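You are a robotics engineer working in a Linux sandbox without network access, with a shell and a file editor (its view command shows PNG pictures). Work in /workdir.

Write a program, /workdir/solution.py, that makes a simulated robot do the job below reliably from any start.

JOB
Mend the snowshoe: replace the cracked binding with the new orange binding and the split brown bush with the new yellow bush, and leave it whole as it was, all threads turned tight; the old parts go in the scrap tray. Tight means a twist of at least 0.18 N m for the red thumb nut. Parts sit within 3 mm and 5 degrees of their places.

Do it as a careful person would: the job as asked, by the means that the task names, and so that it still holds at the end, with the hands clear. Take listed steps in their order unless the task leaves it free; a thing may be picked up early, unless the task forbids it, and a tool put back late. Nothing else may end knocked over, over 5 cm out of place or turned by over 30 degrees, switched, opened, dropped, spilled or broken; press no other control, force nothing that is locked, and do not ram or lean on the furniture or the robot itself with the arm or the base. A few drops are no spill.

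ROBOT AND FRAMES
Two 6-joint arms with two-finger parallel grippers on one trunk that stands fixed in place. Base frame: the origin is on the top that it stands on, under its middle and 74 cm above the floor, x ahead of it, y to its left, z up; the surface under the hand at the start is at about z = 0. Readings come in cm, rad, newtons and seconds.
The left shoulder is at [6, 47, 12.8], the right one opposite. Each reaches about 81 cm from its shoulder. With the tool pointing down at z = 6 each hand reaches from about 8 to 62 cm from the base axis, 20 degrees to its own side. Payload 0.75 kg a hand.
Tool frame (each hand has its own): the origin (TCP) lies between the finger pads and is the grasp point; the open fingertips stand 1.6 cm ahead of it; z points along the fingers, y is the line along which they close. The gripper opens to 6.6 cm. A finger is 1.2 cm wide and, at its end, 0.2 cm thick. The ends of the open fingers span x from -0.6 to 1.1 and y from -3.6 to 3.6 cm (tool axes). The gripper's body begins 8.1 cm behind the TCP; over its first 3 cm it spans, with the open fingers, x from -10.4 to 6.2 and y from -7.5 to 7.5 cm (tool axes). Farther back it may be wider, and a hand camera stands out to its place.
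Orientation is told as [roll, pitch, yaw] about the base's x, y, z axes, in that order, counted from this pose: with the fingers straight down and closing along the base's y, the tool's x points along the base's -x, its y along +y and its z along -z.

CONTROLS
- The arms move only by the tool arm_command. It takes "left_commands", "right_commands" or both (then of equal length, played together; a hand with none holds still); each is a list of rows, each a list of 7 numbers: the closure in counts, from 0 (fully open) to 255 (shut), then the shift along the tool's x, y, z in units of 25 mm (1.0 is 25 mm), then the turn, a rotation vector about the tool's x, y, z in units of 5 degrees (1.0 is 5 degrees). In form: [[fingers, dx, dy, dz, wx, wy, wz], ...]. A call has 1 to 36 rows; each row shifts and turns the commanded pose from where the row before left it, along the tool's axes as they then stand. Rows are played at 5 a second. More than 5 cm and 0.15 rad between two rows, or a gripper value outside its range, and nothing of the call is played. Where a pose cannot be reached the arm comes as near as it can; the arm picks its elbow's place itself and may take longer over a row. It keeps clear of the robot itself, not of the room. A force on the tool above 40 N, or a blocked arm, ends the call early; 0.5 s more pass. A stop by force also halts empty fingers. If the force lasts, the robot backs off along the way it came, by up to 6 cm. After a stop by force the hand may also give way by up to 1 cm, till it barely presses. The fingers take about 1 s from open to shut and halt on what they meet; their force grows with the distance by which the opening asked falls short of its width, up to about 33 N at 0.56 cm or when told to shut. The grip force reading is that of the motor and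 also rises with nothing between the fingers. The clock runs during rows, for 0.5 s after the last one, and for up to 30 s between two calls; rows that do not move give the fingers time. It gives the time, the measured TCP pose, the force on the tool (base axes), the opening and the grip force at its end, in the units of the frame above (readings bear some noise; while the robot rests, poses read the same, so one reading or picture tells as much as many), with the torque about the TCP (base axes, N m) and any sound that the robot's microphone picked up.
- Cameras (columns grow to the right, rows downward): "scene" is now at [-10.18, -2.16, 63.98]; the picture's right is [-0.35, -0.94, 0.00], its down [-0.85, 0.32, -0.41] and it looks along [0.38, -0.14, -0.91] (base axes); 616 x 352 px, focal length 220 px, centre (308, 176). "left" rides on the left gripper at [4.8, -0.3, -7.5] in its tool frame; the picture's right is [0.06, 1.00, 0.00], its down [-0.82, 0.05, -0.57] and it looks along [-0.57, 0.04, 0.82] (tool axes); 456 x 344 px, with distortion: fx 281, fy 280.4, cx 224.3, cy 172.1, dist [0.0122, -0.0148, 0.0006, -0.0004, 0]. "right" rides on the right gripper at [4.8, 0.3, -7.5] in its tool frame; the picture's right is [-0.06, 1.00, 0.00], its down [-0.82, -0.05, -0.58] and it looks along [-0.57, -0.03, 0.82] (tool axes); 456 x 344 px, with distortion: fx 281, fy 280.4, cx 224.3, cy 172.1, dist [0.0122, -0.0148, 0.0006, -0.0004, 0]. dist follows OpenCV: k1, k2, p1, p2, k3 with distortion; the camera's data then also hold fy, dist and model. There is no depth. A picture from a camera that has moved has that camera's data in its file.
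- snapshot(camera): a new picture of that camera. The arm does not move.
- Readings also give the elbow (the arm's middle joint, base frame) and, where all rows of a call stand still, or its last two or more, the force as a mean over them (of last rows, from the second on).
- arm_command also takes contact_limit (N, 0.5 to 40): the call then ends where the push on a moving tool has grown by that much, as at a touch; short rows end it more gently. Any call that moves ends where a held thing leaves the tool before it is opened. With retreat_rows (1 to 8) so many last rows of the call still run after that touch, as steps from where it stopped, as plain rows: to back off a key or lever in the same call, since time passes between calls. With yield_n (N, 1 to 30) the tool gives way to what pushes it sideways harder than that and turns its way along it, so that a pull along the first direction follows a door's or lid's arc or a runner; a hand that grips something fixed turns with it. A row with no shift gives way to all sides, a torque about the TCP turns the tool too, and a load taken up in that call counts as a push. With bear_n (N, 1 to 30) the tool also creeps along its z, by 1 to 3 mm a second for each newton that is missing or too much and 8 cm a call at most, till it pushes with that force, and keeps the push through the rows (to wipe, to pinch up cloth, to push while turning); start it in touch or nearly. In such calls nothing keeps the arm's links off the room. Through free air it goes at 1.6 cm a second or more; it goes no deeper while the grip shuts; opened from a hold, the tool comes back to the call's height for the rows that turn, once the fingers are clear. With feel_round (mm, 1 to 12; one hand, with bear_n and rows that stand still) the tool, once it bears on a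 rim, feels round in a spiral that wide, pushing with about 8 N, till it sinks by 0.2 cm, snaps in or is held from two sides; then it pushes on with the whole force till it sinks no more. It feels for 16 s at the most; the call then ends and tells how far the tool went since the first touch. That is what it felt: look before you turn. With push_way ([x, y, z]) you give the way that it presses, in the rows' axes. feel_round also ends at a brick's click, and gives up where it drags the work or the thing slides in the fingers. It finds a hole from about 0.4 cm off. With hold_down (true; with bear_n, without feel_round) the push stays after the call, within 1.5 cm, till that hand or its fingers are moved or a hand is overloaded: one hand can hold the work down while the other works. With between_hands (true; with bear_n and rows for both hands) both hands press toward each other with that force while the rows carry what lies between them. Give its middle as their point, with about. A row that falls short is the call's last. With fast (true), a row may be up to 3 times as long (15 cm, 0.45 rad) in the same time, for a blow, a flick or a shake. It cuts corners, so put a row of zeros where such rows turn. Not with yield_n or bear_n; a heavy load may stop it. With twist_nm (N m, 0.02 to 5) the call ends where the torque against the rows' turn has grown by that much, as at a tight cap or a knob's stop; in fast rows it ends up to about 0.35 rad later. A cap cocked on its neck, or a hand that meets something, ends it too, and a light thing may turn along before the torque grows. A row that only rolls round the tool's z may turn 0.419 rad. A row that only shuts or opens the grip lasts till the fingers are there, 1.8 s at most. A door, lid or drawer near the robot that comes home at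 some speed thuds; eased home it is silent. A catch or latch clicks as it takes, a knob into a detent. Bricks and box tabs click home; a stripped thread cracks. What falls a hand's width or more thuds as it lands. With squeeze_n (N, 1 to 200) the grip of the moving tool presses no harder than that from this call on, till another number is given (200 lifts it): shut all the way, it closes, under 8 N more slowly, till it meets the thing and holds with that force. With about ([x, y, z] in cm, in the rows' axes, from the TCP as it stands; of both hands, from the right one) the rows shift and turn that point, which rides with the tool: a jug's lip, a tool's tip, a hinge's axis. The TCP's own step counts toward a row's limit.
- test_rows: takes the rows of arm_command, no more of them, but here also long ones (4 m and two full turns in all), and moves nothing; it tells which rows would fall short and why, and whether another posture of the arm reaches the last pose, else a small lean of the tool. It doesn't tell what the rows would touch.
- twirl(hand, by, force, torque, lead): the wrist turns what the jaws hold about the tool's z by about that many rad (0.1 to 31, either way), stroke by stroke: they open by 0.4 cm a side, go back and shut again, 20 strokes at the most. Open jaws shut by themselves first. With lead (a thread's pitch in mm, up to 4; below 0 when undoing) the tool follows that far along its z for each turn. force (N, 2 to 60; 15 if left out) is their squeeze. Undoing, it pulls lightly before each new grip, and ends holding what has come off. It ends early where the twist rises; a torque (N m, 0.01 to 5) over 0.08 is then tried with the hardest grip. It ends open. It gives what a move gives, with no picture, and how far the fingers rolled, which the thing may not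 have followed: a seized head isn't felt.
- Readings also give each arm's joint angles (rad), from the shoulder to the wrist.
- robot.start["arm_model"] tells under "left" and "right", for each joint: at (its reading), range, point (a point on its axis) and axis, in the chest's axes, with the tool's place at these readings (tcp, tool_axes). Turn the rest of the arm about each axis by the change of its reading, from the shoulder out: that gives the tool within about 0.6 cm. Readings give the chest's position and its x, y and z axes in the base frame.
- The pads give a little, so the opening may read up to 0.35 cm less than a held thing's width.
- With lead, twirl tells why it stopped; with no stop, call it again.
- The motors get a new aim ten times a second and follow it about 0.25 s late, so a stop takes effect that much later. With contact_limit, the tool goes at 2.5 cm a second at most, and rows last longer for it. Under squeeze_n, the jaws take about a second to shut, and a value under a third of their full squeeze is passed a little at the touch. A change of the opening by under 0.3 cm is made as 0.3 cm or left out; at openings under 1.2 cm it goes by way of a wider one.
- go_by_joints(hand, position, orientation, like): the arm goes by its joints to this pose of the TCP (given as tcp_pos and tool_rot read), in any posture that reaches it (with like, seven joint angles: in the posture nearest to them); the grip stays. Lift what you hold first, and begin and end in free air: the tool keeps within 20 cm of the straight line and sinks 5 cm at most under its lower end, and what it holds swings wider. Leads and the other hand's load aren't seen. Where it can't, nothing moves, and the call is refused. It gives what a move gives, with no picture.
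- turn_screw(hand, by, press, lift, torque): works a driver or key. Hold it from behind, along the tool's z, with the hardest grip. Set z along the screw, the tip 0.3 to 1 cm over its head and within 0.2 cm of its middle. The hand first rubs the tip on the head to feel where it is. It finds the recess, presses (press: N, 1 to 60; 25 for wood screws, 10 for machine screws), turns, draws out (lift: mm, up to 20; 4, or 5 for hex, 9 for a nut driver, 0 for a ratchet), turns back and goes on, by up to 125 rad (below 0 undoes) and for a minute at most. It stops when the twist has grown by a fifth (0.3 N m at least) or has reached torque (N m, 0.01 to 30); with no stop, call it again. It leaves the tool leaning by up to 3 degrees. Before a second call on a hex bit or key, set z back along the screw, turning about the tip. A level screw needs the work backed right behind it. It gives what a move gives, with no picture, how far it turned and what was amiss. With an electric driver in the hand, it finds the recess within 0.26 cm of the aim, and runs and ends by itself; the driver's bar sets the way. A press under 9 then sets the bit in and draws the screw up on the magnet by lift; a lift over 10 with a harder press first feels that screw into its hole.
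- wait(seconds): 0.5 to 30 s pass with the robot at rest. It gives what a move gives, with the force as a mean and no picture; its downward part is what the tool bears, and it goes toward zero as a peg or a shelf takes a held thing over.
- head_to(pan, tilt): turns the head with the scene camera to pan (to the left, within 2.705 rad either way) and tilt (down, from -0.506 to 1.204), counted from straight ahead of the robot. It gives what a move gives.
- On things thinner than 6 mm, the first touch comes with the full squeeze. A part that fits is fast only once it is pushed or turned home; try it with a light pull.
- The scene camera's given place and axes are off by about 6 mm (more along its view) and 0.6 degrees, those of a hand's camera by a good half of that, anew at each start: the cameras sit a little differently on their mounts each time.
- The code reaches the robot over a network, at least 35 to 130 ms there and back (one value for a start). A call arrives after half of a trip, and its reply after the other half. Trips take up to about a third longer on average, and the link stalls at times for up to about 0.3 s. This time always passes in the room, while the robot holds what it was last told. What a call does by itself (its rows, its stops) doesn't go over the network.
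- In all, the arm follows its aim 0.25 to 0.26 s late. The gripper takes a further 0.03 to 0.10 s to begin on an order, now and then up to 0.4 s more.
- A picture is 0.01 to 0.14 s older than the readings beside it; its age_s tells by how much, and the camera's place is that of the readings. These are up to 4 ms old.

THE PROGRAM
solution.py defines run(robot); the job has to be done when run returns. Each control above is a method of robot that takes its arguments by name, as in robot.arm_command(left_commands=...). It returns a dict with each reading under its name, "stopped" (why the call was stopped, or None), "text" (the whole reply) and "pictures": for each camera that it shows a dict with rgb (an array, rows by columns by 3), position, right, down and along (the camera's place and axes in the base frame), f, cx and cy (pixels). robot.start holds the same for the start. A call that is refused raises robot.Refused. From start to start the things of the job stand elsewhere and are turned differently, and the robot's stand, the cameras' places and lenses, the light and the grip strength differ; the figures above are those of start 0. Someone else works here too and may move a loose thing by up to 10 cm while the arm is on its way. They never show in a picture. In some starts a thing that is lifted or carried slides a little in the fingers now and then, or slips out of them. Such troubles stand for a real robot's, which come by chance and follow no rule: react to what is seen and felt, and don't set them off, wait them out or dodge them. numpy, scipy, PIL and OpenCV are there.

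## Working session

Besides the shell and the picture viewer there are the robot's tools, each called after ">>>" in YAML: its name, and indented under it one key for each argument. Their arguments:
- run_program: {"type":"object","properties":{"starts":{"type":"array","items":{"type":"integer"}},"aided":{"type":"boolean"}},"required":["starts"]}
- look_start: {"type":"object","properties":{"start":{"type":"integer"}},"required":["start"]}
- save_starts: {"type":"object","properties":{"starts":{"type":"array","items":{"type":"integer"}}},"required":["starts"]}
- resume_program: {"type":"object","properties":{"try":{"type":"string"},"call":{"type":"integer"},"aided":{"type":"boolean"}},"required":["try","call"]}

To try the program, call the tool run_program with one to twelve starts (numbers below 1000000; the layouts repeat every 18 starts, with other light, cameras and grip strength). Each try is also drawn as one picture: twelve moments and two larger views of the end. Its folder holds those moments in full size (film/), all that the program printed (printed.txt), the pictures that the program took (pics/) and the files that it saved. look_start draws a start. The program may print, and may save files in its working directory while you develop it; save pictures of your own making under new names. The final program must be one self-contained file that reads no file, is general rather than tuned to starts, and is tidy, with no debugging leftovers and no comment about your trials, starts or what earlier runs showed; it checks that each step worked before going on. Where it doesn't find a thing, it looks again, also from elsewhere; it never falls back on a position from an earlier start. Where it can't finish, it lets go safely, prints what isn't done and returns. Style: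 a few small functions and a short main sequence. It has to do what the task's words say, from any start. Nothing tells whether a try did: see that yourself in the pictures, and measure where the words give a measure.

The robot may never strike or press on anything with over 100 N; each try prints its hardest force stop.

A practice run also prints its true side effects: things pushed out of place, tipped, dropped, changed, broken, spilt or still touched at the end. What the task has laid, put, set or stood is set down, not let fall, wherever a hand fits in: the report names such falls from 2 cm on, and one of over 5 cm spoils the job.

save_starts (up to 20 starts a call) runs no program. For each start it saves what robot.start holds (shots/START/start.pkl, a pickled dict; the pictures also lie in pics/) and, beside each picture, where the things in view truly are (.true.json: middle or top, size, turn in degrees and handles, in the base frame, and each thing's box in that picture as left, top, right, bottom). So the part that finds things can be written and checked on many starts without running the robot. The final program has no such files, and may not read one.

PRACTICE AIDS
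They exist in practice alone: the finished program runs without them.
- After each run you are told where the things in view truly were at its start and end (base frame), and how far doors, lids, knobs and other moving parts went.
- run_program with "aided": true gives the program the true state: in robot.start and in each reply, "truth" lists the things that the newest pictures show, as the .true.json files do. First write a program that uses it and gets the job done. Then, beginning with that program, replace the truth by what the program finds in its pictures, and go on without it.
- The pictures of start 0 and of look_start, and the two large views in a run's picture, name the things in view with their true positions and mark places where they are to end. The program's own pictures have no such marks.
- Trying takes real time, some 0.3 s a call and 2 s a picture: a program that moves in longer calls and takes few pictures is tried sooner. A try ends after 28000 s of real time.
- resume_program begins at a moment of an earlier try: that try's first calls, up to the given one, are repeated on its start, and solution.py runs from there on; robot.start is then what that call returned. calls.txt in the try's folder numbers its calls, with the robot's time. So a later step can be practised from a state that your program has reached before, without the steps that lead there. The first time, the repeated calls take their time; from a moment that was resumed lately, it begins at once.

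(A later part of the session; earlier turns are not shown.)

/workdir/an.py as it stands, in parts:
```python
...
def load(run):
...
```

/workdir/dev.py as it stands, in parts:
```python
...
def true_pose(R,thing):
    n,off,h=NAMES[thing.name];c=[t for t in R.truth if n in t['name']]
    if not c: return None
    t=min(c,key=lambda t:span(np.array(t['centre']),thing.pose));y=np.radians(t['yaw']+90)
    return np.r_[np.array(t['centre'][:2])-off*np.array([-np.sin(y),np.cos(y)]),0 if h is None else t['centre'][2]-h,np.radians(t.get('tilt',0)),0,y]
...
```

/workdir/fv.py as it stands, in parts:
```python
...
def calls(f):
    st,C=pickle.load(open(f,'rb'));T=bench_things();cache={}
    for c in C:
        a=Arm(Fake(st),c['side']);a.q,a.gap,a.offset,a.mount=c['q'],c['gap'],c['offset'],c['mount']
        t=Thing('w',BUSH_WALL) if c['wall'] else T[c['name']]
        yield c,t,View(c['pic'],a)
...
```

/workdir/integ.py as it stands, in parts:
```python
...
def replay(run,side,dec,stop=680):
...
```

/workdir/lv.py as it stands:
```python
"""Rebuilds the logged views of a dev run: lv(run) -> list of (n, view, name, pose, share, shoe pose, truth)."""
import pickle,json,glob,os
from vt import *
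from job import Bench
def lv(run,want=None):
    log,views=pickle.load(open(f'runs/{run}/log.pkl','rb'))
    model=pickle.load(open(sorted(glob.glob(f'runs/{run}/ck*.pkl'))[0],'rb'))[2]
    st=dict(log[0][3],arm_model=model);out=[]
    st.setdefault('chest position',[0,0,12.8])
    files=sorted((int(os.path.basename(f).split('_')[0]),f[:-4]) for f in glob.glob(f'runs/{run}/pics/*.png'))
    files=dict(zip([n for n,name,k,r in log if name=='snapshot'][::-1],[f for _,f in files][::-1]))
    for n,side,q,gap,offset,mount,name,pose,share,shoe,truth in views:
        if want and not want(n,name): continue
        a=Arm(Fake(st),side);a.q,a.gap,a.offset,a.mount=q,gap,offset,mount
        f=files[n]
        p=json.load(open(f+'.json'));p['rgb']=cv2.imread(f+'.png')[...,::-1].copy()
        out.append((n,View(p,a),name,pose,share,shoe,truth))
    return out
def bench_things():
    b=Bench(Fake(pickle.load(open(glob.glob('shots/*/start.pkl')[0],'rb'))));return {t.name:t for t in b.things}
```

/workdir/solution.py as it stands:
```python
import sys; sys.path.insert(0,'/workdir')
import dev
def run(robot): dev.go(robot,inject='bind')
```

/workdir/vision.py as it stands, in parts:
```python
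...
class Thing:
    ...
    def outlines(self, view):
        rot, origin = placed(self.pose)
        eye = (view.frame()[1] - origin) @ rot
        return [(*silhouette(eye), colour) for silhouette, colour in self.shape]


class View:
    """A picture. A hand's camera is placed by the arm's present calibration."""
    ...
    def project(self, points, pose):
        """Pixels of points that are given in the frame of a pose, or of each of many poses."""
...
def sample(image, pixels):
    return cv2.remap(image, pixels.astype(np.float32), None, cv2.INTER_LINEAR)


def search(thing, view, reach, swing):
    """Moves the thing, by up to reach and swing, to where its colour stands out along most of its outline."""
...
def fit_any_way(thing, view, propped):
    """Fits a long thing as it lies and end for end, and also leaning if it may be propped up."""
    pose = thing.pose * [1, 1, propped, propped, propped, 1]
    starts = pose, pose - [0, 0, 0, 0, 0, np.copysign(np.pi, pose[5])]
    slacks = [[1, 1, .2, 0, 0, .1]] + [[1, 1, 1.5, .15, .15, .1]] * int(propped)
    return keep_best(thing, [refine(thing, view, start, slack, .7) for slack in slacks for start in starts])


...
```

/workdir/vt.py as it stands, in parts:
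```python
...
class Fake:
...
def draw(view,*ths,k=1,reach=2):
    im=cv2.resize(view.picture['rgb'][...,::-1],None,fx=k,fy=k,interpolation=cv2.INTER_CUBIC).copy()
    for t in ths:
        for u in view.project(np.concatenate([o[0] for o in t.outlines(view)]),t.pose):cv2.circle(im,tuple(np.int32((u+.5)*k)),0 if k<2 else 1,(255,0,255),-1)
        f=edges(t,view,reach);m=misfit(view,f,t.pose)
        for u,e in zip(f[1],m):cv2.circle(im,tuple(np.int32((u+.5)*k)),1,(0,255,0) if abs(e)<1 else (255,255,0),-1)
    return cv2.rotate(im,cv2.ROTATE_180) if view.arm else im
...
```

>>> run_program:
  starts: [286,296,297,298,299,300,301,302,303,304,305,306]
  aided: true

```text
start 286: the program ran to its end; ended at 849 s after 475 calls; force stops 0; side effects: none; picture: runs/057_start286/film.png
truly, at the start (base frame, cm): orange binding middle [34.2, -46.2, 2.7], turned 66.0 degrees; yellow bush middle [42.8, -14.5, 3.1], turned -90.0 degrees; new yellow bush middle [19.2, -35.4, 0.6], turned 154.0 degrees; red thumb nut middle [42.8, -14.5, 4.4], turned -90.0 degrees; red thumb nut middle [31.2, -14.5, 4.4], turned -90.0 degrees; cracked binding middle [37.0, -11.0, 4.7], turned -90.0 degrees; scrap tray top [24.5, 26.0, 0.4], turned -89.0 degrees; blue snowshoe middle [37.0, -9.9, 2.5], turned -90.0 degrees; scrap tray middle [24.5, 26.0, 1.8], turned -89.0 degrees; snowshoe leaflet middle [65.9, -7.6, 13.3], turned -87.0 degrees
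truly, at the end (base frame, cm): orange binding middle [14.7, -7.3, 2.7], turned -90.0 degrees; yellow bush middle [22.2, -18.0, 0.6], turned -91.0 degrees; new yellow bush middle [19.2, -35.4, 0.6], turned 154.0 degrees; red thumb nut middle [16.0, -24.5, 0.8], turned -178.0 degrees; red thumb nut middle [22.2, -24.4, 0.8], turned 179.0 degrees; cracked binding middle [24.4, 26.0, 3.1], turned -180.0 degrees; split brown bush middle [30.1, 20.0, 1.0], turned 180.0 degrees; scrap tray top [24.5, 26.0, 0.4], turned -89.0 degrees; scrap tray middle [24.5, 26.0, 1.8], turned -89.0 degrees; blue snowshoe middle [37.1, -10.1, 2.5], turned -90.0 degrees
Trying again: the cracked binding slipped out.
Trying again: the cracked binding slipped out.
Trying again: the orange binding slipped out.
Trying again: the orange binding sits askew in the fingers.
Trying again: the orange binding sits askew in the fingers.
Trying again: the orange binding sits askew in the fingers.
Trying again: the orange binding sits askew in the fingers.
FAILED 463 821.9 Trouble(Missed('the orange binding sits askew in the fingers')) 0@0 1@39 2@192 3@258 4@328

start 296: the program ran to its end; ended at 1210 s after 707 calls; force stops 0; side effects: none; picture: runs/057_start296/film.png
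truly, at the start (base frame, cm): orange binding middle [28.2, -47.7, 2.7], turned -71.0 degrees; new yellow bush middle [13.8, -14.8, 0.6], turned 54.0 degrees; red thumb nut middle [37.8, -14.5, 4.4], turned -90.0 degrees; red thumb nut middle [26.2, -14.5, 4.4], turned -90.0 degrees; cracked binding middle [32.0, -11.0, 4.7], turned -90.0 degrees; scrap tray top [31.8, 30.1, 0.4], turned -97.0 degrees; scrap tray middle [31.8, 30.1, 1.8], turned -97.0 degrees; blue snowshoe middle [32.0, -9.9, 2.5], turned -90.0 degrees; snowshoe leaflet middle [62.0, -6.9, 13.3], turned -86.0 degrees
truly, at the end (base frame, cm): orange binding middle [31.9, -11.4, 4.7], turned -92.0 degrees; red thumb nut middle [37.5, -15.2, 4.4], turned 150.0 degrees; red thumb nut middle [25.9, -14.8, 4.4], turned 134.0 degrees; cracked binding middle [31.8, 30.2, 3.1], turned 172.0 degrees; split brown bush middle [36.5, 23.7, 1.0], turned 173.0 degrees; scrap tray top [31.8, 30.1, 0.4], turned -97.0 degrees; scrap tray middle [31.8, 30.1, 1.8], turned -97.0 degrees; blue snowshoe middle [31.9, -10.4, 2.5], turned -92.0 degrees
Trying again: the cracked binding slipped out.
Trying again: the cracked binding slipped out.
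Trying again: the orange binding slipped out.
Trying again: the orange binding was only reached at a slant.
done 703 1202.2 0@0 1@39 2@208 3@272 4@347 5@420 6@478 7@699

start 297: the program ran to its end; ended at 1158 s after 659 calls; force stops 0; side effects: none; picture: runs/057_start297/film.png
truly, at the start (base frame, cm): orange binding middle [31.0, -46.6, 2.7], turned 175.0 degrees; yellow bush middle [37.8, -14.5, 3.1], turned -90.0 degrees; new yellow bush middle [17.4, -23.7, 0.6], turned -115.0 degrees; red thumb nut middle [37.8, -14.5, 4.4], turned -90.0 degrees; red thumb nut middle [26.2, -14.5, 4.4], turned -90.0 degrees; cracked binding middle [32.0, -11.0, 4.7], turned -90.0 degrees; split brown bush middle [26.2, -14.5, 3.1], turned -90.0 degrees; scrap tray top [35.1, 28.9, 0.4], turned -88.0 degrees; blue snowshoe middle [32.0, -9.9, 2.5], turned -90.0 degrees; scrap tray middle [35.1, 28.9, 1.8], turned -88.0 degrees; snowshoe leaflet middle [64.2, -1.7, 13.3], turned -88.0 degrees
truly, at the end (base frame, cm): orange binding middle [32.3, -11.7, 4.7], turned -90.0 degrees; red thumb nut middle [38.0, -15.3, 4.4], turned 161.0 degrees; red thumb nut middle [26.4, -15.3, 4.4], turned 148.0 degrees; cracked binding middle [35.1, 29.0, 3.1], turned -179.0 degrees; split brown bush middle [40.9, 23.0, 1.0], turned 159.0 degrees; scrap tray top [35.1, 28.9, 0.4], turned -88.0 degrees; scrap tray middle [35.1, 28.9, 1.8], turned -88.0 degrees; blue snowshoe middle [32.2, -10.7, 2.5], turned -90.0 degrees
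Trying again: the cracked binding slipped out.
Trying again: the cracked binding slipped out.
Trying again: the orange binding slipped out.
done 655 1150.7 0@0 1@41 2@190 3@253 4@326 5@377 6@434 7@651

start 298: the program ran to its end; ended at 1178 s after 678 calls; force stops 0; side effects: none; picture: runs/057_start298/film.png
truly, at the start (base frame, cm): orange binding middle [23.2, -31.9, 2.7], turned -169.0 degrees; yellow bush middle [42.8, 0.5, 3.1], turned -90.0 degrees; new yellow bush middle [16.4, -11.8, 0.6], turned -88.0 degrees; red thumb nut middle [42.8, 0.5, 4.4], turned -90.0 degrees; red thumb nut middle [31.2, 0.5, 4.4], turned -90.0 degrees; cracked binding middle [37.0, 4.0, 4.7], turned -90.0 degrees; split brown bush middle [31.2, 0.5, 3.1], turned -90.0 degrees; scrap tray top [35.6, 43.1, 0.4], turned -94.0 degrees; blue snowshoe middle [37.0, 5.1, 2.5], turned -90.0 degrees; scrap tray middle [35.6, 43.1, 1.8], turned -94.0 degrees; snowshoe leaflet middle [65.7, 0.4, 13.3], turned -100.0 degrees
truly, at the end (base frame, cm): orange binding middle [36.7, 3.8, 4.7], turned -91.0 degrees; yellow bush middle [42.3, 0.2, 3.1], turned -105.0 degrees; new yellow bush middle [30.8, 0.4, 3.1], turned -81.0 degrees; red thumb nut middle [42.4, 0.1, 4.4], turned 173.0 degrees; red thumb nut middle [30.8, 0.4, 4.4], turned 135.0 degrees; cracked binding middle [35.7, 43.4, 3.1], turned 177.0 degrees; split brown bush middle [40.7, 37.0, 1.0], turned 177.0 degrees; scrap tray top [35.6, 43.1, 0.4], turned -94.0 degrees; scrap tray middle [35.6, 43.1, 1.8], turned -94.0 degrees
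Trying again: the cracked binding slipped out.
Trying again: the orange binding slipped out.
done 674 1173.3 0@0 1@39 2@216 3@281 4@320 5@370 6@428 7@649

start 299: the program ran to its end; ended at 1223 s after 721 calls; force stops 0; side effects: none; picture: runs/057_start299/film.png
truly, at the start (base frame, cm): orange binding middle [52.1, -43.8, 2.7], turned 5.0 degrees; yellow bush middle [42.8, -14.5, 3.1], turned -90.0 degrees; new yellow bush middle [21.3, -20.2, 0.6], turned 171.0 degrees; red thumb nut middle [42.8, -14.5, 4.4], turned -90.0 degrees; red thumb nut middle [31.2, -14.5, 4.4], turned -90.0 degrees; cracked binding middle [37.0, -11.0, 4.7], turned -90.0 degrees; split brown bush middle [31.2, -14.5, 3.1], turned -90.0 degrees; scrap tray top [37.4, 26.4, 0.4], turned -87.0 degrees; blue snowshoe middle [37.0, -9.9, 2.5], turned -90.0 degrees; scrap tray middle [37.4, 26.4, 1.8], turned -87.0 degrees; snowshoe leaflet middle [66.3, -4.8, 13.3], turned -87.0 degrees
truly, at the end (base frame, cm): orange binding middle [37.9, -11.5, 4.7], turned -89.0 degrees; red thumb nut middle [43.8, -14.8, 4.4], turned 165.0 degrees; red thumb nut middle [32.2, -15.2, 4.4], turned 168.0 degrees; cracked binding middle [37.6, 26.3, 3.1], turned -177.0 degrees; split brown bush middle [43.1, 20.6, 1.0], turned -177.0 degrees; scrap tray top [37.4, 26.4, 0.4], turned -87.0 degrees; scrap tray middle [37.4, 26.4, 1.8], turned -87.0 degrees; blue snowshoe middle [37.8, -10.4, 2.5], turned -88.0 degrees
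Trying again: the cracked binding slipped out.
Trying again: the cracked binding slipped out.
Trying again: the cracked binding slipped out.
Trying again: the orange binding slipped out.
Trying again: the orange binding was only reached at a slant.
Trying again: the nut is not under the hand.
done 717 1215.5 0@0 1@43 2@190 3@255 4@345 5@415 6@473 7@713

start 300: the program ran to its end; ended at 1169 s after 672 calls; force stops 0; side effects: none; picture: runs/057_start300/film.png
truly, at the start (base frame, cm): orange binding middle [57.1, -48.0, 2.7], turned 61.0 degrees; yellow bush middle [42.8, -14.5, 3.1], turned -90.0 degrees; new yellow bush middle [23.5, -12.6, 0.6], turned 52.0 degrees; red thumb nut middle [42.8, -14.5, 4.4], turned -90.0 degrees; red thumb nut middle [31.2, -14.5, 4.4], turned -90.0 degrees; cracked binding middle [37.0, -11.0, 4.7], turned -90.0 degrees; split brown bush middle [31.2, -14.5, 3.1], turned -90.0 degrees; scrap tray top [34.5, 27.8, 0.4], turned -87.0 degrees; blue snowshoe middle [37.0, -9.9, 2.5], turned -90.0 degrees; scrap tray middle [34.5, 27.8, 1.8], turned -87.0 degrees; snowshoe leaflet middle [68.0, 1.9, 13.3], turned -91.0 degrees
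truly, at the end (base frame, cm): orange binding middle [37.1, -11.5, 4.7], turned -91.0 degrees; red thumb nut middle [42.9, -15.1, 4.4], turned 161.0 degrees; red thumb nut middle [31.3, -14.9, 4.4], turned 151.0 degrees; cracked binding middle [34.7, 27.8, 3.1], turned -177.0 degrees; split brown bush middle [40.4, 22.0, 1.0], turned -178.0 degrees; scrap tray top [34.5, 27.8, 0.4], turned -87.0 degrees; scrap tray middle [34.5, 27.8, 1.8], turned -87.0 degrees; blue snowshoe middle [37.2, -10.4, 2.5], turned -91.0 degrees
Trying again: the cracked binding slipped out.
Trying again: the cracked binding slipped out.
Trying again: the orange binding slipped out.
done 668 1161.6 0@0 1@39 2@189 3@252 4@328 5@380 6@441 7@664

start 301: the program ran to its end; ended at 1202 s after 711 calls; force stops 0; side effects: none; picture: runs/057_start301/film.png
truly, at the start (base frame, cm): orange binding middle [54.0, -44.9, 2.7], turned 4.0 degrees; new yellow bush middle [18.3, -35.0, 0.6], turned 121.0 degrees; red thumb nut middle [42.8, -14.5, 4.4], turned -90.0 degrees; red thumb nut middle [31.2, -14.5, 4.4], turned -90.0 degrees; cracked binding middle [37.0, -11.0, 4.7], turned -90.0 degrees; split brown bush middle [31.2, -14.5, 3.1], turned -90.0 degrees; scrap tray top [42.2, 29.0, 0.4], turned -71.0 degrees; blue snowshoe middle [37.0, -9.9, 2.5], turned -90.0 degrees; scrap tray middle [42.2, 29.0, 1.8], turned -71.0 degrees; snowshoe leaflet middle [68.8, -10.3, 13.3], turned -88.0 degrees
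truly, at the end (base frame, cm): orange binding middle [37.9, -11.3, 4.7], turned -89.0 degrees; red thumb nut middle [43.7, -14.7, 4.4], turned 161.0 degrees; red thumb nut middle [32.1, -14.9, 4.4], turned 153.0 degrees; cracked binding middle [42.3, 28.9, 3.1], turned -161.0 degrees; split brown bush middle [49.8, 25.1, 1.0], turned -161.0 degrees; scrap tray top [42.2, 29.0, 0.4], turned -71.0 degrees; scrap tray middle [42.2, 29.0, 1.8], turned -71.0 degrees; blue snowshoe middle [37.8, -10.2, 2.5], turned -89.0 degrees
Trying again: the cracked binding slipped out.
Trying again: the cracked binding slipped out.
Trying again: the orange binding slipped out.
Trying again: the orange binding was only reached at a slant.
Trying again: the nut is not under the hand.
done 707 1194.3 0@0 1@39 2@193 3@258 4@330 5@401 6@460 7@703

start 302: the program ran to its end; ended at 1270 s after 707 calls; force stops 0; side effects: none; picture: runs/057_start302/film.png
truly, at the start (base frame, cm): orange binding middle [25.6, -32.2, 2.7], turned -5.0 degrees; new yellow bush middle [19.4, -2.8, 0.6], turned 76.0 degrees; red thumb nut middle [42.8, 0.5, 4.4], turned -90.0 degrees; red thumb nut middle [31.2, 0.5, 4.4], turned -90.0 degrees; cracked binding middle [37.0, 4.0, 4.7], turned -90.0 degrees; split brown bush middle [31.2, 0.5, 3.1], turned -90.0 degrees; scrap tray top [39.3, 44.1, 0.4], turned -102.0 degrees; blue snowshoe middle [37.0, 5.1, 2.5], turned -90.0 degrees; snowshoe leaflet middle [62.4, 6.0, 13.3], turned -92.0 degrees; scrap tray middle [39.3, 44.1, 1.8], turned -102.0 degrees
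truly, at the end (base frame, cm): orange binding middle [36.6, 3.6, 4.7], turned -91.0 degrees; yellow bush middle [42.2, 0.0, 3.1], turned -113.0 degrees; new yellow bush middle [30.6, 0.2, 3.1], turned 71.0 degrees; red thumb nut middle [42.2, 0.0, 4.4], turned 150.0 degrees; red thumb nut middle [30.6, 0.2, 4.4], turned 122.0 degrees; cracked binding middle [38.5, 45.8, 3.1], turned -165.0 degrees; split brown bush middle [43.2, 37.0, 1.0], turned 168.0 degrees; scrap tray top [39.2, 44.1, 0.4], turned -102.0 degrees; scrap tray middle [39.2, 44.1, 1.8], turned -102.0 degrees
Trying again: the cracked binding slipped out.
Trying again: the orange binding slipped out.
Trying again: the orange binding was only reached at a slant.
done 703 1265.5 0@0 1@39 2@206 3@269 4@310 5@383 6@458 7@678

start 303: the program ran to its end; ended at 714 s after 386 calls; force stops 0; side effects: none; picture: runs/057_start303/film.png
truly, at the start (base frame, cm): orange binding middle [35.1, -42.3, 2.7], turned 159.0 degrees; yellow bush middle [42.8, -9.5, 3.1], turned -90.0 degrees; new yellow bush middle [14.5, -18.9, 0.6], turned -56.0 degrees; red thumb nut middle [42.8, -9.5, 4.4], turned -90.0 degrees; red thumb nut middle [31.2, -9.5, 4.4], turned -90.0 degrees; cracked binding middle [37.0, -6.0, 4.7], turned -90.0 degrees; split brown bush middle [31.2, -9.5, 3.1], turned -90.0 degrees; scrap tray top [31.6, 29.8, 0.4], turned -90.0 degrees; blue snowshoe middle [37.0, -4.9, 2.5], turned -90.0 degrees; scrap tray middle [31.6, 29.8, 1.8], turned -90.0 degrees; snowshoe leaflet middle [60.9, -10.6, 13.3], turned -90.0 degrees
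truly, at the end (base frame, cm): orange binding middle [35.1, -42.3, 2.7], turned 159.0 degrees; yellow bush middle [22.0, -13.2, 0.6], turned -90.0 degrees; new yellow bush middle [14.5, -18.9, 0.6], turned -56.0 degrees; red thumb nut middle [22.0, -26.1, 0.8], turned -177.0 degrees; red thumb nut middle [22.2, -19.5, 0.8], turned 176.0 degrees; cracked binding middle [31.6, 30.0, 3.1], turned 180.0 degrees; split brown bush middle [37.2, 23.8, 1.0], turned 157.0 degrees; scrap tray top [31.6, 29.8, 0.4], turned -90.0 degrees; scrap tray middle [31.6, 29.8, 1.8], turned -90.0 degrees
Trying again: the cracked binding slipped out.
Trying again: the cracked binding slipped out.
Trying again: the cracked binding is not under the hand.
Trying again: the cracked binding is not under the hand.
Trying again: the cracked binding is not under the hand.
Trying again: the cracked binding is not under the hand.
FAILED 381 704.9 Trouble(Missed('the cracked binding is not under the hand')) 0@0 1@39 2@187 3@251

start 304: the program ran to its end; ended at 850 s after 471 calls; force stops 0; side effects: none; picture: runs/057_start304/film.png
truly, at the start (base frame, cm): orange binding middle [34.2, -46.2, 2.7], turned 66.0 degrees; new yellow bush middle [19.2, -35.4, 0.6], turned 154.0 degrees; red thumb nut middle [42.8, -14.5, 4.4], turned -90.0 degrees; red thumb nut middle [31.2, -14.5, 4.4], turned -90.0 degrees; cracked binding middle [37.0, -11.0, 4.7], turned -90.0 degrees; split brown bush middle [31.2, -14.5, 3.1], turned -90.0 degrees; scrap tray top [24.5, 26.0, 0.4], turned -89.0 degrees; blue snowshoe middle [37.0, -9.9, 2.5], turned -90.0 degrees; scrap tray middle [24.5, 26.0, 1.8], turned -89.0 degrees
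truly, at the end (base frame, cm): orange binding middle [34.2, -46.2, 2.7], turned 66.0 degrees; yellow bush middle [24.8, -30.3, 0.6], turned -90.0 degrees; new yellow bush middle [19.2, -35.4, 0.6], turned 154.0 degrees; red thumb nut middle [15.9, -24.7, 0.8], turned -176.0 degrees; red thumb nut middle [22.1, -24.4, 0.8], turned 178.0 degrees; cracked binding middle [24.5, 26.0, 3.1], turned 180.0 degrees; split brown bush middle [30.0, 20.0, 1.0], turned -179.0 degrees; scrap tray top [24.5, 26.0, 0.4], turned -89.0 degrees; scrap tray middle [24.5, 26.0, 1.8], turned -89.0 degrees; blue snowshoe middle [37.0, -10.1, 2.5], turned -90.0 degrees
Trying again: the cracked binding slipped out.
Trying again: the cracked binding slipped out.
Trying again: the jaws did not shut on the cracked binding.
Trying again: the cracked binding is not under the hand.
Trying again: the cracked binding is not under the hand.
Trying again: the jaws did not shut on the cracked binding.
FAILED 466 840.6 Trouble(Missed('the cracked binding is not under the hand')) 0@0 1@39 2@200 3@263

start 305: the program ran to its end; ended at 1226 s after 721 calls; force stops 1, the hardest at 40 N; side effects: none; picture: runs/057_start305/film.png
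truly, at the start (base frame, cm): orange binding middle [44.9, -52.5, 2.7], turned -83.0 degrees; new yellow bush middle [10.8, -19.3, 0.6], turned -137.0 degrees; red thumb nut middle [37.8, -19.5, 4.4], turned -90.0 degrees; red thumb nut middle [26.2, -19.5, 4.4], turned -90.0 degrees; cracked binding middle [32.0, -16.0, 4.7], turned -90.0 degrees; scrap tray top [35.6, 24.4, 0.4], turned -81.0 degrees; scrap tray middle [35.6, 24.4, 1.8], turned -81.0 degrees; blue snowshoe middle [32.0, -14.9, 2.5], turned -90.0 degrees
truly, at the end (base frame, cm): orange binding middle [31.9, -16.6, 4.7], turned -90.0 degrees; red thumb nut middle [37.7, -20.2, 4.4], turned 167.0 degrees; red thumb nut middle [26.1, -20.0, 4.4], turned 145.0 degrees; cracked binding middle [35.6, 24.6, 3.1], turned -171.0 degrees; split brown bush middle [42.2, 19.5, 1.0], turned -171.0 degrees; scrap tray top [35.6, 24.3, 0.4], turned -81.0 degrees; scrap tray middle [35.6, 24.3, 1.8], turned -81.0 degrees; blue snowshoe middle [32.0, -15.5, 2.5], turned -91.0 degrees
Trying again: the cracked binding slipped out.
Trying again: the cracked binding is not under the hand.
Trying again: the cracked binding slipped out.
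Trying again: the orange binding slipped out.
Trying again: the orange binding was only reached at a slant.
done 717 1218.8 0@0 1@39 2@201 3@267 4@346 5@418 6@475 7@713

start 306: the program ran to its end; ended at 1199 s after 682 calls; force stops 0; side effects: none; picture: runs/057_start306/film.png
truly, at the start (base frame, cm): orange binding middle [28.1, -45.4, 2.7], turned -144.0 degrees; yellow bush middle [42.8, -9.5, 3.1], turned -90.0 degrees; new yellow bush middle [20.3, -21.4, 0.6], turned -33.0 degrees; red thumb nut middle [42.8, -9.5, 4.4], turned -90.0 degrees; red thumb nut middle [31.2, -9.5, 4.4], turned -90.0 degrees; cracked binding middle [37.0, -6.0, 4.7], turned -90.0 degrees; split brown bush middle [31.2, -9.5, 3.1], turned -90.0 degrees; scrap tray top [46.1, 32.9, 0.4], turned -98.0 degrees; blue snowshoe middle [37.0, -4.9, 2.5], turned -90.0 degrees; snowshoe leaflet middle [63.0, -14.6, 13.3], turned -76.0 degrees; scrap tray middle [46.1, 32.9, 1.8], turned -98.0 degrees
truly, at the end (base frame, cm): orange binding middle [37.2, -6.7, 4.7], turned -91.0 degrees; red thumb nut middle [43.0, -10.3, 4.4], turned 166.0 degrees; red thumb nut middle [31.4, -10.1, 4.4], turned 157.0 degrees; cracked binding middle [46.2, 32.7, 3.1], turned 172.0 degrees; split brown bush middle [50.7, 26.1, 1.0], turned 172.0 degrees; scrap tray top [46.1, 32.9, 0.4], turned -98.0 degrees; scrap tray middle [46.1, 32.9, 1.8], turned -98.0 degrees
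Trying again: the cracked binding slipped out.
Trying again: the cracked binding is not under the hand.
Trying again: the cracked binding slipped out.
Trying again: the orange binding slipped out.
done 678 1190.5 0@0 1@39 2@189 3@257 4@341 5@391 6@455 7@674
```

```bash
cd /workdir && cp solution_054.py solution.py; (ls runs | grep ^057 | OMP_NUM_THREADS=1 xargs -P 2 -I{} sh -c "python3 replay.py {} \"inject='bind'\" | tail -1 | cut -c1-40") | tr '\n' ';'; echo; awk '$1>=335' runs/057_start286/log.txt | grep "fit orange\|shut\|raised M" | cut -c1-170 | head -40
```

```text
FAILED 463 821.9 Trouble(Missed('the ora;done 703 1202.2 0@0 1@39 2@208 3@272 4@3;done 655 1150.7 0@0 1@41 2@190 3@253 4@3;done 674 1173.3 0@0 1@39 2@216 3@281 4@3;done 717 1215.5 0@0 1@43 2@190 3@255 4@3;done 668 1161.6 0@0 1@39 2@189 3@252 4@3;done 707 1194.3 0@0 1@39 2@193 3@258 4@3;done 703 1265.5 0@0 1@39 2@206 3@269 4@3;FAILED 381 704.9 Trouble(Missed('the cra;FAILED 466 840.6 Trouble(Missed('the cra;done 717 1218.8 0@0 1@39 2@201 3@267 4@3;done 678 1190.5 0@0 1@39 2@189 3@257 4@3;
 337  608.9        fit orange binding 0.60 [ 35.37 -43.21  -0.32] [  0.    0.  155.7] err [-2.6 -2.1 -3.2] truetilt 0
 341  617.6      fit orange binding 0.26 [ 35.17 -43.17  -0.28] [  0.    0.  155.9] err [-4.5 -1.6 -2.8] truetilt 0
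 345  622.9      shut r [ 32.68 -47.8    5.65] tilt[-0.1  0.1] q5=-2.76 e=[  1 -10  -2  -1  -2   2] Fz=0.7 Tz=0.02 gap=1.73
 347  630.5      raised Missed('the orange binding slipped out')
 353  639.5        fit orange binding 0.42 [ 43.22 -37.96  -0.19] [  0.    0.  108.9] err [-2.9 -1.9 -1.9] truetilt 0
 355  641.3        fit orange binding 0.64 [ 43.21 -37.93  -0.22] [  0.    0.  108.8] err [-3.  -1.7 -2.2] truetilt 0
 359  648.7      fit orange binding 0.22 [ 43.25 -37.84  -0.19] [  0.    0.  109.1] err [-2.6 -0.8 -1.9] truetilt 0
 362  652.7      shut r [ 38.2  -39.3    5.87] tilt[0. 0.] q5=-1.68 e=[  1 -11  -3   0   0   1] Fz=0.1 Tz=-0.02 gap=1.73
 366  662.1      fit orange binding 0.12 [ 36.79 -14.73   5.62] [-0.1 -0.  -0.2] err [-4.1 -1.3 -1.8] truetilt 0
 366  662.1      raised Missed('the orange binding sits askew in the fingers')
 379  683.0        fit orange binding 0.59 [ 14.29 -11.28  -0.05] [0.  0.  0.5] err [-4.1 -1.8 -0.5] truetilt 0
 383  689.7      fit orange binding 0.24 [ 14.3  -11.33  -0.19] [0.  0.  0.5] err [-4.  -2.3 -1.9] truetilt 0
 386  693.9      shut r [14.57 -6.19  5.87] tilt[-0.1  0.1] q5=1.35 e=[  0 -16  -1  -2   0  -4] Fz=1.5 Tz=0.04 gap=1.73
 390  701.8      fit orange binding 0.11 [ 36.72 -14.85   5.74] [-0.2 -0.1  0.1] err [-3.8 -1.5 -1.6] truetilt 0
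 390  701.8      raised Missed('the orange binding sits askew in the fingers')
 403  722.9        fit orange binding 0.60 [ 14.33 -11.41  -0.01] [0.  0.  0.2] err [-3.7 -2.1 -0.1] truetilt 0
 407  729.6      fit orange binding 0.25 [ 14.33 -11.44  -0.18] [0.  0.  0.2] err [-3.7 -2.4 -1.8] truetilt 0
 410  733.8      shut r [14.65 -6.16  5.82] tilt[0.2 0.2] q5=1.36 e=[  0 -14  -4   3   2  -6] Fz=-0.7 Tz=-0.02 gap=1.73
 414  741.7      fit orange binding 0.10 [ 36.72 -14.76   5.77] [-0.3 -0.4 -0.5] err [-3.8 -1.6 -2.3] truetilt 0
 414  741.7      raised Missed('the orange binding sits askew in the fingers')
 427  762.6        fit orange binding 0.61 [ 14.08 -11.21  -0.04] [0. 0. 0.] err [-4.2 -2.1 -0.4] truetilt 0
 431  769.1      fit orange binding 0.24 [ 14.05 -11.25  -0.16] [0.  0.  0.1] err [-4.5 -2.5 -1.6] truetilt 0
 434  773.1      shut r [14.35 -6.06  5.87] tilt[0.  0.2] q5=1.36 e=[  2 -16  -3  -2   0   2] Fz=-0.6 Tz=-0.07 gap=1.73
 438  781.0      fit orange binding 0.10 [ 36.68 -14.99   5.64] [0.8 0.3 0.2] err [-4.2 -2.9 -2.6] truetilt 0
 438  781.0      raised Missed('the orange binding sits askew in the fingers')
 452  803.5        fit orange binding 0.61 [ 14.35 -11.39  -0.05] [0.  0.  0.4] err [-3.5 -1.9 -0.5] truetilt 0
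 456  810.0      fit orange binding 0.21 [ 14.34 -11.39  -0.15] [0.  0.  0.4] err [-3.6 -1.9 -1.5] truetilt 0
 459  814.0      shut r [14.63 -6.22  5.95] tilt[-0.1  0.1] q5=1.35 e=[  1 -16  -2   1  -4   0] Fz=0.4 Tz=0.05 gap=1.73
 463  821.9      fit orange binding 0.11 [ 36.75 -14.85   5.26] [-1.9 -0.5  0.6] err [-5.1 -1.5  1.6] truetilt 0
 463  821.9      raised Missed('the orange binding sits askew in the fingers')
```

```bash
cd /workdir && cat > d3.py <<'EOF'
from fv import *
ims=[];S=[]
for f in sorted(glob.glob('fits/05*.pkl')):
    for c,t,v in calls(f):
        if c['who']=='inspect' and c['name']=='orange binding':
            t.pose=c['end'];S.append((c['share'],f[5:-4],c['n']));im=draw(v,t);cv2.putText(im,f"{f[5:-4]} {c['n']} {c['share']:.2f} q5={v.q[5]:.1f}",(4,18),0,.6,(255,255,255),2);ims.append(im);break
o=np.argsort([s[0] for s in S]);print([(round(float(S[i][0]),2),S[i][1][-3:]) for i in o])
ims=[ims[i] for i in [*o[1:5],o[12],o[-1]]]
cv2.imwrite('tmp.png',np.vstack([np.hstack(ims[i:i+3]) for i in range(0,len(ims),3)]))
EOF
python3 d3.py
```

```text
[(0.07, '286'), (0.12, '286'), (0.14, '291'), (0.15, '300'), (0.22, '305'), (0.22, '298'), (0.24, '287'), (0.24, '306'), (0.26, '294'), (0.26, '302'), (0.26, '293'), (0.27, '297'), (0.28, '301'), (0.28, '292'), (0.29, '285'), (0.29, '295'), (0.29, '288'), (0.3, '299'), (0.3, '278'), (0.31, '296'), (0.32, '290'), (0.33, '289')]
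```

View /workdir/tmp.png

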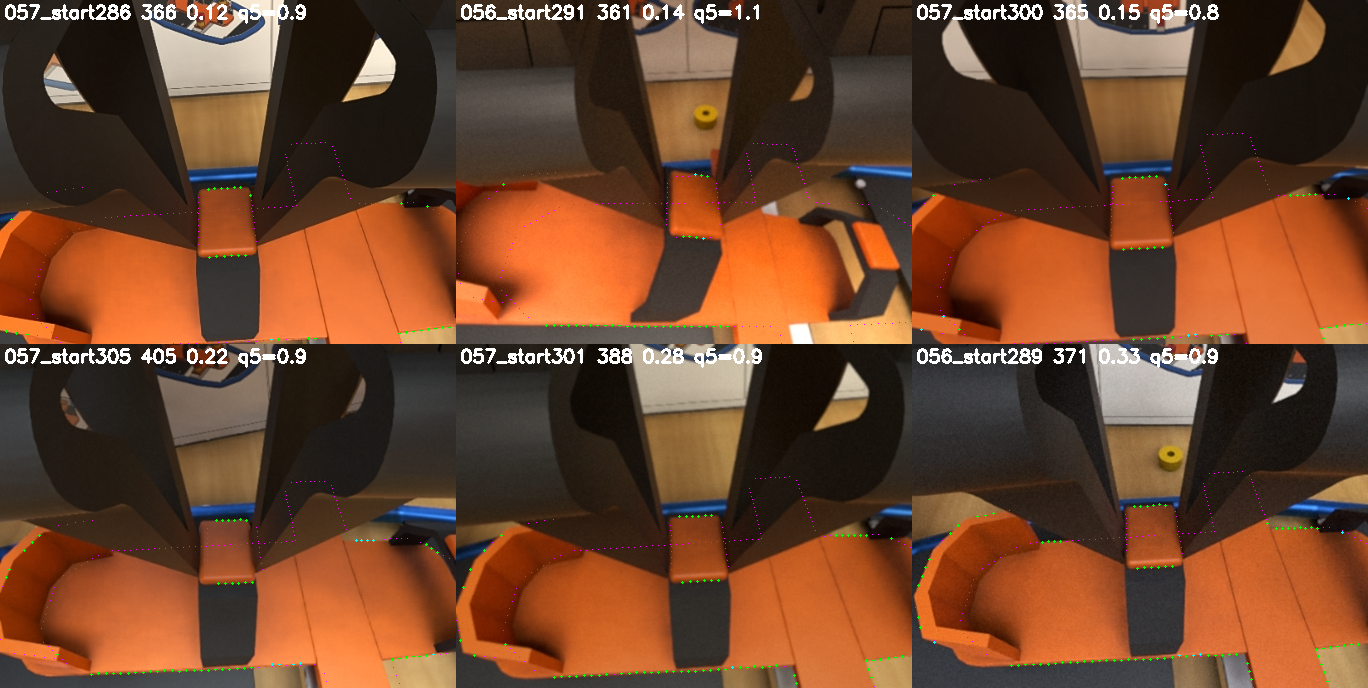

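```bash
cd /workdir && cat > fv3.py <<'EOF'
from fv import *
def vis(t,v): return sample(v.free,v.project(np.concatenate([o[0] for o in t.outlines(v)]),t.pose)[None]).mean()
def one(f):
    out=[]
    for c,t,v in calls(f):
        if c['who'] in('fit_any_way',): continue
        t.pose=c['end'];out.append((c['who'],c['name'],c['share'],vis(t,v),v.picture['f'],f[5:-4],c['n']))
    return out
if __name__=='__main__':
    with Pool(2) as p: O=sum(p.map(one,sorted(glob.glob('fits/057*.pkl'))+['fits/056_start291.pkl']),[])
    for k in sorted({o[:2] for o in O}):
        L=sorted((o for o in O if o[:2]==k),key=lambda o:o[2]);S=np.array([o[2:4] for o in L])
        print(k,len(L),'share',S[:4,0],np.median(S[:,0]).round(2),'of visible',np.sort(S[:,0]/S[:,1])[:4],np.median(S[:,0]/S[:,1]).round(2),[o[5][-3:]+'@%d'%o[6] for o in L[:3]])
    print([(o[5][-3:],round(float(o[2]),2),round(float(o[2]/o[3]),2)) for o in O if o[:2]==('inspect','orange binding')])
    F=[]
    for f in glob.glob('shots/*/start.pkl'):
        st=pickle.load(open(f,'rb'))
        for s in('left','right'):
            v=View(st['pictures'][s],Arm(Fake(st),s));F.append([v.picture['f'],v.picture['cx'],v.picture['cy'],*v.eye,np.degrees(np.arcsin(v.axes[0,2]))])
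    F=np.array(F);print(len(F),np.percentile(F,[0,5,50,95,100],axis=0))
    for r in('286','300','301'):
        c,t,v=next(x for x in calls(f'fits/057_start{r}.pkl'));print(r,np.array([v.picture['f'],v.picture['cx'],v.picture['cy'],*v.eye,np.degrees(np.arcsin(v.axes[0,2]))]))
EOF
OMP_NUM_THREADS=1 python3 fv3.py
```

```text
('action', 'new bush') 9 share [0.69 0.69 0.73 0.76] 0.76 of visible [0.69 0.69 0.73 0.76] 0.76 ['305@443', '306@416', '300@409']
('action', 'nut') 18 share [0.89 0.89 0.89 0.91] 0.96 of visible [0.89 0.89 0.89 0.91] 0.96 ['296@506', '296@615', '302@486']
('action', 'orange binding') 10 share [0.31 0.33 0.35 0.36] 0.38 of visible [0.5  0.5  0.5  0.51] 0.54 ['300@377', '298@367', '306@388']
('action', 'sound bush') 9 share [0.62 0.62 0.64 0.64] 0.64 of visible [0.62 0.62 0.64 0.64] 0.64 ['296@475', '305@472', '298@425']
('calibrate', 'snowshoe') 169 share [0.1  0.1  0.11 0.11] 0.24 of visible [0.2  0.25 0.27 0.28] 0.44 ['304@21', '305@21', '302@25']
('follow_shoe', 'snowshoe') 362 share [0.03 0.03 0.03 0.03] 0.27 of visible [0.14 0.18 0.18 0.2 ] 0.45 ['302@368', '291@376', '298@357']
('grasp', 'cracked binding') 60 share [0.04 0.05 0.07 0.08] 0.33 of visible [0.08 0.08 0.11 0.12] 0.52 ['305@307', '304@466', '303@368']
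('grasp', 'new bush') 9 share [0.93 0.93 0.96 0.96] 0.96 of visible [0.93 0.93 0.96 0.96] 0.96 ['296@428', '300@388', '297@385']
('grasp', 'nut') 20 share [0.   0.   0.93 0.93] 0.96 of visible [0.   0.   0.93 0.93] 0.96 ['299@600', '301@585', '296@488']
('grasp', 'orange binding') 34 share [0.17 0.19 0.2  0.21] 0.3 of visible [0.24 0.28 0.29 0.31] 0.5 ['291@354', '305@398', '291@332']
('grasp', 'sound bush') 22 share [0.8  0.8  0.87 0.89] 0.93 of visible [0.8  0.8  0.87 0.89] 0.93 ['297@200', '305@211', '291@222']
('grasp', 'split bush') 25 share [0.64 0.67 0.67 0.67] 0.73 of visible [0.64 0.67 0.67 0.67] 0.73 ['297@219', '296@237', '299@219']
('inspect', 'new bush') 18 share [0.49 0.64 0.69 0.71] 0.72 of visible [0.64 0.81 0.9  0.9 ] 0.94 ['301@421', '306@410', '306@406']
('inspect', 'nut') 40 share [0.67 0.69 0.69 0.71] 0.76 of visible [0.87 0.89 0.91 0.91] 0.96 ['296@603', '296@609', '302@586']
('inspect', 'orange binding') 29 share [0.1  0.1  0.11 0.11] 0.23 of visible [0.28 0.29 0.34 0.39] 0.52 ['286@414', '286@438', '286@390']
('inspect', 'sound bush') 24 share [0.42 0.42 0.49 0.51] 0.61 of visible [0.56 0.56 0.64 0.65] 0.81 ['306@440', '306@442', '306@446']
('is_seated', 'new bush') 18 share [0.68 0.73 0.73 0.77] 0.82 of visible [0.68 0.73 0.73 0.77] 0.82 ['302@678', '302@571', '305@586']
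('is_seated', 'nut') 26 share [0.84 0.84 0.87 0.89] 0.93 of visible [0.84 0.84 0.87 0.89] 0.93 ['299@121', '300@117', '301@120']
('is_seated', 'sound bush') 18 share [0.95 1.   1.   1.  ] 1.0 of visible [0.95 1.   1.   1.  ] 1.0 ['296@697', '296@480', '297@436']
('nut_height', 'nut') 352 share [0.67 0.69 0.69 0.71] 0.91 of visible [0.67 0.69 0.69 0.71] 0.91 ['302@554', '299@536', '301@682']
('sight', 'new bush') 23 share [0.78 0.84 0.84 0.84] 0.91 of visible [0.78 0.84 0.84 0.84] 0.91 ['301@37', '298@374', '301@405']
('sight', 'nut') 22 share [0.6  0.96 0.96 0.98] 0.98 of visible [0.96 0.96 0.97 0.98] 0.98 ['299@607', '300@447', '305@481']
('sight', 'sound bush') 9 share [0.84 0.89 0.91 0.96] 0.96 of visible [0.84 0.89 0.91 0.96] 0.96 ['298@402', '302@418', '301@434']
('sight', 'split bush') 12 share [0.93 0.96 0.96 0.96] 0.98 of visible [0.93 0.96 0.96 0.96] 0.98 ['286@240', '297@235', '298@263']
[('286', 0.12, 0.46), ('286', 0.11, 0.46), ('286', 0.1, 0.44), ('286', 0.1, 0.39), ('286', 0.11, 0.39), ('296', 0.31, 0.65), ('296', 0.3, 0.64), ('297', 0.27, 0.63), ('297', 0.28, 0.64), ('298', 0.22, 0.52), ('298', 0.22, 0.52), ('299', 0.3, 0.58), ('299', 0.31, 0.6), ('300', 0.15, 0.47), ('300', 0.17, 0.5), ('301', 0.28, 0.6), ('301', 0.26, 0.57), ('302', 0.26, 0.57), ('302', 0.23, 0.48), ('305', 0.22, 0.46), ('305', 0.23, 0.51), ('306', 0.24, 0.57), ('306', 0.24, 0.56), ('291', 0.14, 0.29), ('291', 0.13, 0.28), ('291', 0.15, 0.34), ('291', 0.23, 0.51), ('291', 0.26, 0.59), ('291', 0.24, 0.55)]
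158 [[281.   224.3  172.1    4.62  -0.4   -7.58 -35.18]
 [281.   224.3  172.1    4.69  -0.39  -7.56 -35.13]
 [281.   224.3  172.1    4.75   0.01  -7.49 -35.04]
 [281.   224.3  172.1    4.82   0.38  -7.45 -34.94]
 [281.   224.3  172.1    4.85   0.4   -7.35 -34.92]]
286 [281.   224.3  172.1    4.81   0.35  -7.47 -35.09]
300 [281.   224.3  172.1    4.82   0.35  -7.45 -35.06]
301 [281.   224.3  172.1    4.77   0.36  -7.47 -34.99]
```

```bash
cd /workdir && for r in 303 304; do awk '$1>=300' runs/057_start$r/log.txt | grep "fit crack\|shut\|raised M\|LAND\|!!" | cut -c1-150 | head -14; echo; done; grep -B7 -A2 '!! stopped in row.*40 N' runs/057_start305/log.txt | cut -c1-170; for r in 299 301; do grep -B7 "nut is not under" runs/057_start$r/log.txt | grep fit | cut -c1-150; done
```

```text
 301  558.6      shut l [16.35  2.91  5.73] tilt[0.2 0.5] q5=-1.26 e=[  0 -18  -2  -3  -1  -1] Fz=-0.2 Tz=0.0 gap=1.73
 303  567.1      LANDED ([31.6, 30.0, 3.1], 0)
 303  567.1      raised Missed('the cracked binding slipped out')
 307  572.3        fit cracked binding 0.21 [39.06 22.47 -1.33] [ 8.1 -6.8 95.9] err [109.6 -75.3 -17.3] truetilt 0
 309  574.4        fit cracked binding 0.18 [39.8  23.9  -0.04] [-1.9 -3.4 93.8] err [117.  -61.   -4.4] truetilt 0
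 311  577.1        fit cracked binding 0.14 [44.85 25.11 -2.28] [13.3 -3.8 61.3] err [167.5 -48.9 -26.8] truetilt 0
 313  580.9        fit cracked binding 0.23 [45.82 23.54 -0.93] [ 8.1 -6.8 98.6] err [177.2 -64.6 -13.3] truetilt 0
 315  583.8        fit cracked binding 0.08 [39.51 31.6  -0.16] [  6.2  -7.1 147.7] err [114.1  16.   -5.6] truetilt 0
 321  596.7        fit cracked binding 0.15 [ 56.12 -23.61   0.16] [ 0.   0.  -6.5] err [ 280.2 -536.1   -2.4] truetilt 0
 323  598.3        fit cracked binding 0.26 [ 56.46 -25.12  -0.75] [  0.    0.  179.7] err [ 283.6 -551.2  -11.5] truetilt 0
 325  601.0        fit cracked binding 0.29 [ 56.43 -21.54  -0.47] [  0.    0.  179.8] err [ 283.3 -515.4   -8.7] truetilt 0
 327  604.8        fit cracked binding 0.19 [ 55.68 -24.28  -0.27] [  0.    0.  180.1] err [ 275.8 -542.8   -6.7] truetilt 0
 329  607.5        fit cracked binding 0.14 [ 56.1  -23.51   0.14] [ 0.   0.  -5.6] err [ 280.  -535.1   -2.6] truetilt 0
 331  612.9        fit cracked binding 0.14 [23.12 23.59 -1.84] [  1.9  -7.2 361.5] err [-49.8 -64.1 -22.4] truetilt 0

 302  559.8      fit cracked binding 0.38 [16.07 -1.73 -0.34] [0.  0.  0.2] err [-4.3 -0.3 -3.4] truetilt 0
 305  564.1      shut l [16.42  3.51  5.61] tilt[0.1 0.2] q5=-1.32 e=[  0 -16  -3  -3  -1   1] Fz=0.5 Tz=0.02 gap=1.72
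 307  573.1      LANDED ([24.5, 26.0, 3.1], 0)
 307  573.1      raised Missed('the cracked binding slipped out')
 311  578.1        fit cracked binding 0.22 [23.98 19.59  0.44] [ 12.8   0.9 -91.1] err [ 29.8 -64.1   0.4] truetilt 0
 313  580.3        fit cracked binding 0.19 [18.37 20.01  0.85] [ 14.1  -0.3 -91.2] err [-26.3 -59.9   4.5] truetilt 0
 315  583.0        fit cracked binding 0.23 [19.7  20.24  2.33] [  8.2   0.9 -89.9] err [-13.  -57.6  19.3] truetilt 0
 317  587.2        fit cracked binding 0.21 [19.85 20.16  1.06] [14.8 -7.  97. ] err [-11.5 -58.4   6.6] truetilt 0
 319  589.8        fit cracked binding 0.21 [24.81 19.84  0.44] [ 6.1 -6.7 95.4] err [ 38.1 -61.6   0.4] truetilt 0
 325  603.5        fit cracked binding 0.15 [ 60.45 -20.71  -0.39] [   0.     0.  -186.2] err [ 394.5 -467.1   -7.9] truetilt 0
 327  605.2        fit cracked binding 0.07 [ 66.4  -14.93   0.14] [   0.     0.  -228.1] err [ 454.  -409.3   -2.6] truetilt 0
 329  607.9        fit cracked binding 0.18 [ 59.91 -16.37  -0.36] [   0.     0.  -181.8] err [ 389.1 -423.7   -7.6] truetilt 0
 331  611.9        fit cracked binding 0.20 [ 59.29 -21.72  -0.25] [   0.     0.  -177.3] err [ 382.9 -477.2   -6.5] truetilt 0
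 333  614.8        fit cracked binding 0.14 [ 59.73 -20.93  -0.17] [ 0.   0.  -1.3] err [ 387.3 -469.3   -5.7] truetilt 0

 379  674.1      mv r [ 43.08 -25.54   7.37] tilt[-15.3  -1. ] q5=0.49 e=[ -2 -36   5   2  -3   3] Fz=-1.8 Tz=0.05 gap=4.5 miss [-0.3  0.4  1.5]
 381  676.2      shut r [ 43.08 -25.55   7.36] tilt[-15.2  -1. ] q5=0.48 e=[  0 -17  -4   1   2   2] Fz=0.2 Tz=-0.04 gap=1.72
 381  676.2    put_aside right
 381  676.2      set_down right [  1.41 -30.62   0.     0.     0.    -0.  ]
 382  679.2        mv r [ 43.13 -25.7   13.41] tilt[-15.4  -1. ] q5=0.50 e=[  4 -39 -11   1   4   3] Fz=-9.1 Tz=0.0 gap=1.72 miss [ 0.5 -1.5 -0.9]
 383  684.4        mv r [  1.85 -24.97  13.59] tilt[1.5 1.4] q5=1.72 e=[ -2 -18   7   8   2   4] Fz=7.0 Tz=0.33 gap=1.72 miss [2.  4.3 0.9]
 384  686.8        mv r [  1.57 -24.34   8.32] tilt[-0.4  2.9] q5=1.72 e=[ 1  8 14  1 -1  7] Fz=26.1 Tz=0.36 gap=1.82 miss [-0.8 10.6 10. ]
 385  688.9        !! stopped in row 8 (right hand): the force on the tool passed its limit at 40 N (the readings are from after the stop); the commanded pose is now the 
 385  688.9        mv r [  1.51 -24.25   7.48] tilt[-0.3  4.1] q5=1.73 e=[0 0 0 0 0 0] Fz=-8.2 Tz=-0.01 gap=1.76 miss [-1.5 11.5 17.5]
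 388  691.6    pin_shoe
 596 1017.6            fit nut 1.00 [ 22.47 -26.38  -0.2 ] [ 0.3 -0.5 -0.4] err [ 2.7 -0.8 -2.5] truetilt 0
 600 1024.0          fit nut 0.00 [ 22.47 -26.38  -0.2 ] [ 0.3 -0.5 -0.4] err [-47.3  57.2  -2.5] truetilt 0
 581  992.4            fit nut 1.00 [ 22.2  -24.62  -0.08] [ 0.5 -0.3 -0.5] err [ 1.  -2.2 -1.3] truetilt 0
 585  999.0          fit nut 0.00 [ 22.2  -24.62  -0.08] [ 0.5 -0.3 -0.5] err [ 29.  -44.2  -1.3] truetilt 0
```

```bash
cd /workdir && cat > d4.py <<'EOF'
from fv import *
from dev import true_pose
class R:pass
for f in sorted(glob.glob('fits/057*')):
    C=[c for c in pickle.load(open(f,'rb'))[1] if c['who']=='inspect' and c['name']=='orange binding']
    if C: print(f[-7:-4],'camera seat',C[0]['mount'][:3],'in-hand share %.2f'%C[0]['share'])
ims=[]
for run,n in(('057_start303',307),('057_start304',311),('056_start287',304),('056_start294',304),('056_start286',310),('056_start289',314)):
    x=[x for x in lv(run,lambda m,name:m==n)][0];v=x[1];t=bench_things()['cracked binding'];t.pose=x[3];R.truth=x[6]
    p=true_pose(R,t)*[1,1,0,0,0,1];t.pose=p.copy();s=search(t,v,1.5,.2);t.pose=p.copy();sh=fit_any_way(t,v,True);print(run,'search near truth %.2f fit %.2f'%(s,sh),t.pose);ims.append(draw(v,t))
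    t.pose=p.copy();print('   wide %.2f'%search(t,v,14,1),t.pose)
cv2.imwrite('tmp.png',np.vstack([np.hstack(ims[i:i+3]) for i in range(0,len(ims),3)]))
EOF
python3 d4.py
```

```text
286 camera seat [-0.75 -0.24  0.33] in-hand share 0.12
296 camera seat [ 0.08 -0.4   0.43] in-hand share 0.31
297 camera seat [-0.26 -0.17  0.47] in-hand share 0.27
298 camera seat [-0.3  -0.2  -0.09] in-hand share 0.22
299 camera seat [ 0.17 -0.13 -0.05] in-hand share 0.30
300 camera seat [-0.61 -0.23  0.75] in-hand share 0.15
301 camera seat [-0.11  0.13  0.16] in-hand share 0.28
302 camera seat [-0.1   0.11 -0.19] in-hand share 0.26
305 camera seat [-0.17 -0.27  0.04] in-hand share 0.22
306 camera seat [-0.26 -0.19  0.04] in-hand share 0.24
057_start303 search near truth 0.42 fit 0.18 [29.08 29.7  -0.06  0.    0.    4.69]
   wide 0.54 [37.76 23.01  0.    0.    0.    4.71]
057_start304 search near truth 0.44 fit 0.34 [20.74 25.75  0.39  0.01  0.01  4.71]
   wide 0.52 [24.47 19.87  0.    0.    0.    4.62]
056_start287 search near truth 0.57 fit 0.57 [32.09 23.99  0.11  0.    0.01 -1.42]
   wide 0.57 [31.89 23.75  0.    0.    0.   -1.4 ]
056_start294 search near truth 0.66 fit 0.59 [30.83 23.06  0.09  0.    0.01  4.63]
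   wide 0.66 [30.89 22.94  0.    0.    0.    4.62]
056_start286 search near truth 0.60 fit 0.25 [20.88 23.16  0.97 -0.05  0.04 -1.4 ]
   wide 0.53 [22.87 20.4   0.    0.    0.   -1.7 ]
056_start289 search near truth 0.59 fit 0.19 [30.6  20.76 -0.04 -0.06 -0.14  1.46]
   wide 0.59 [31.01 20.24  0.    0.    0.    4.63]
```

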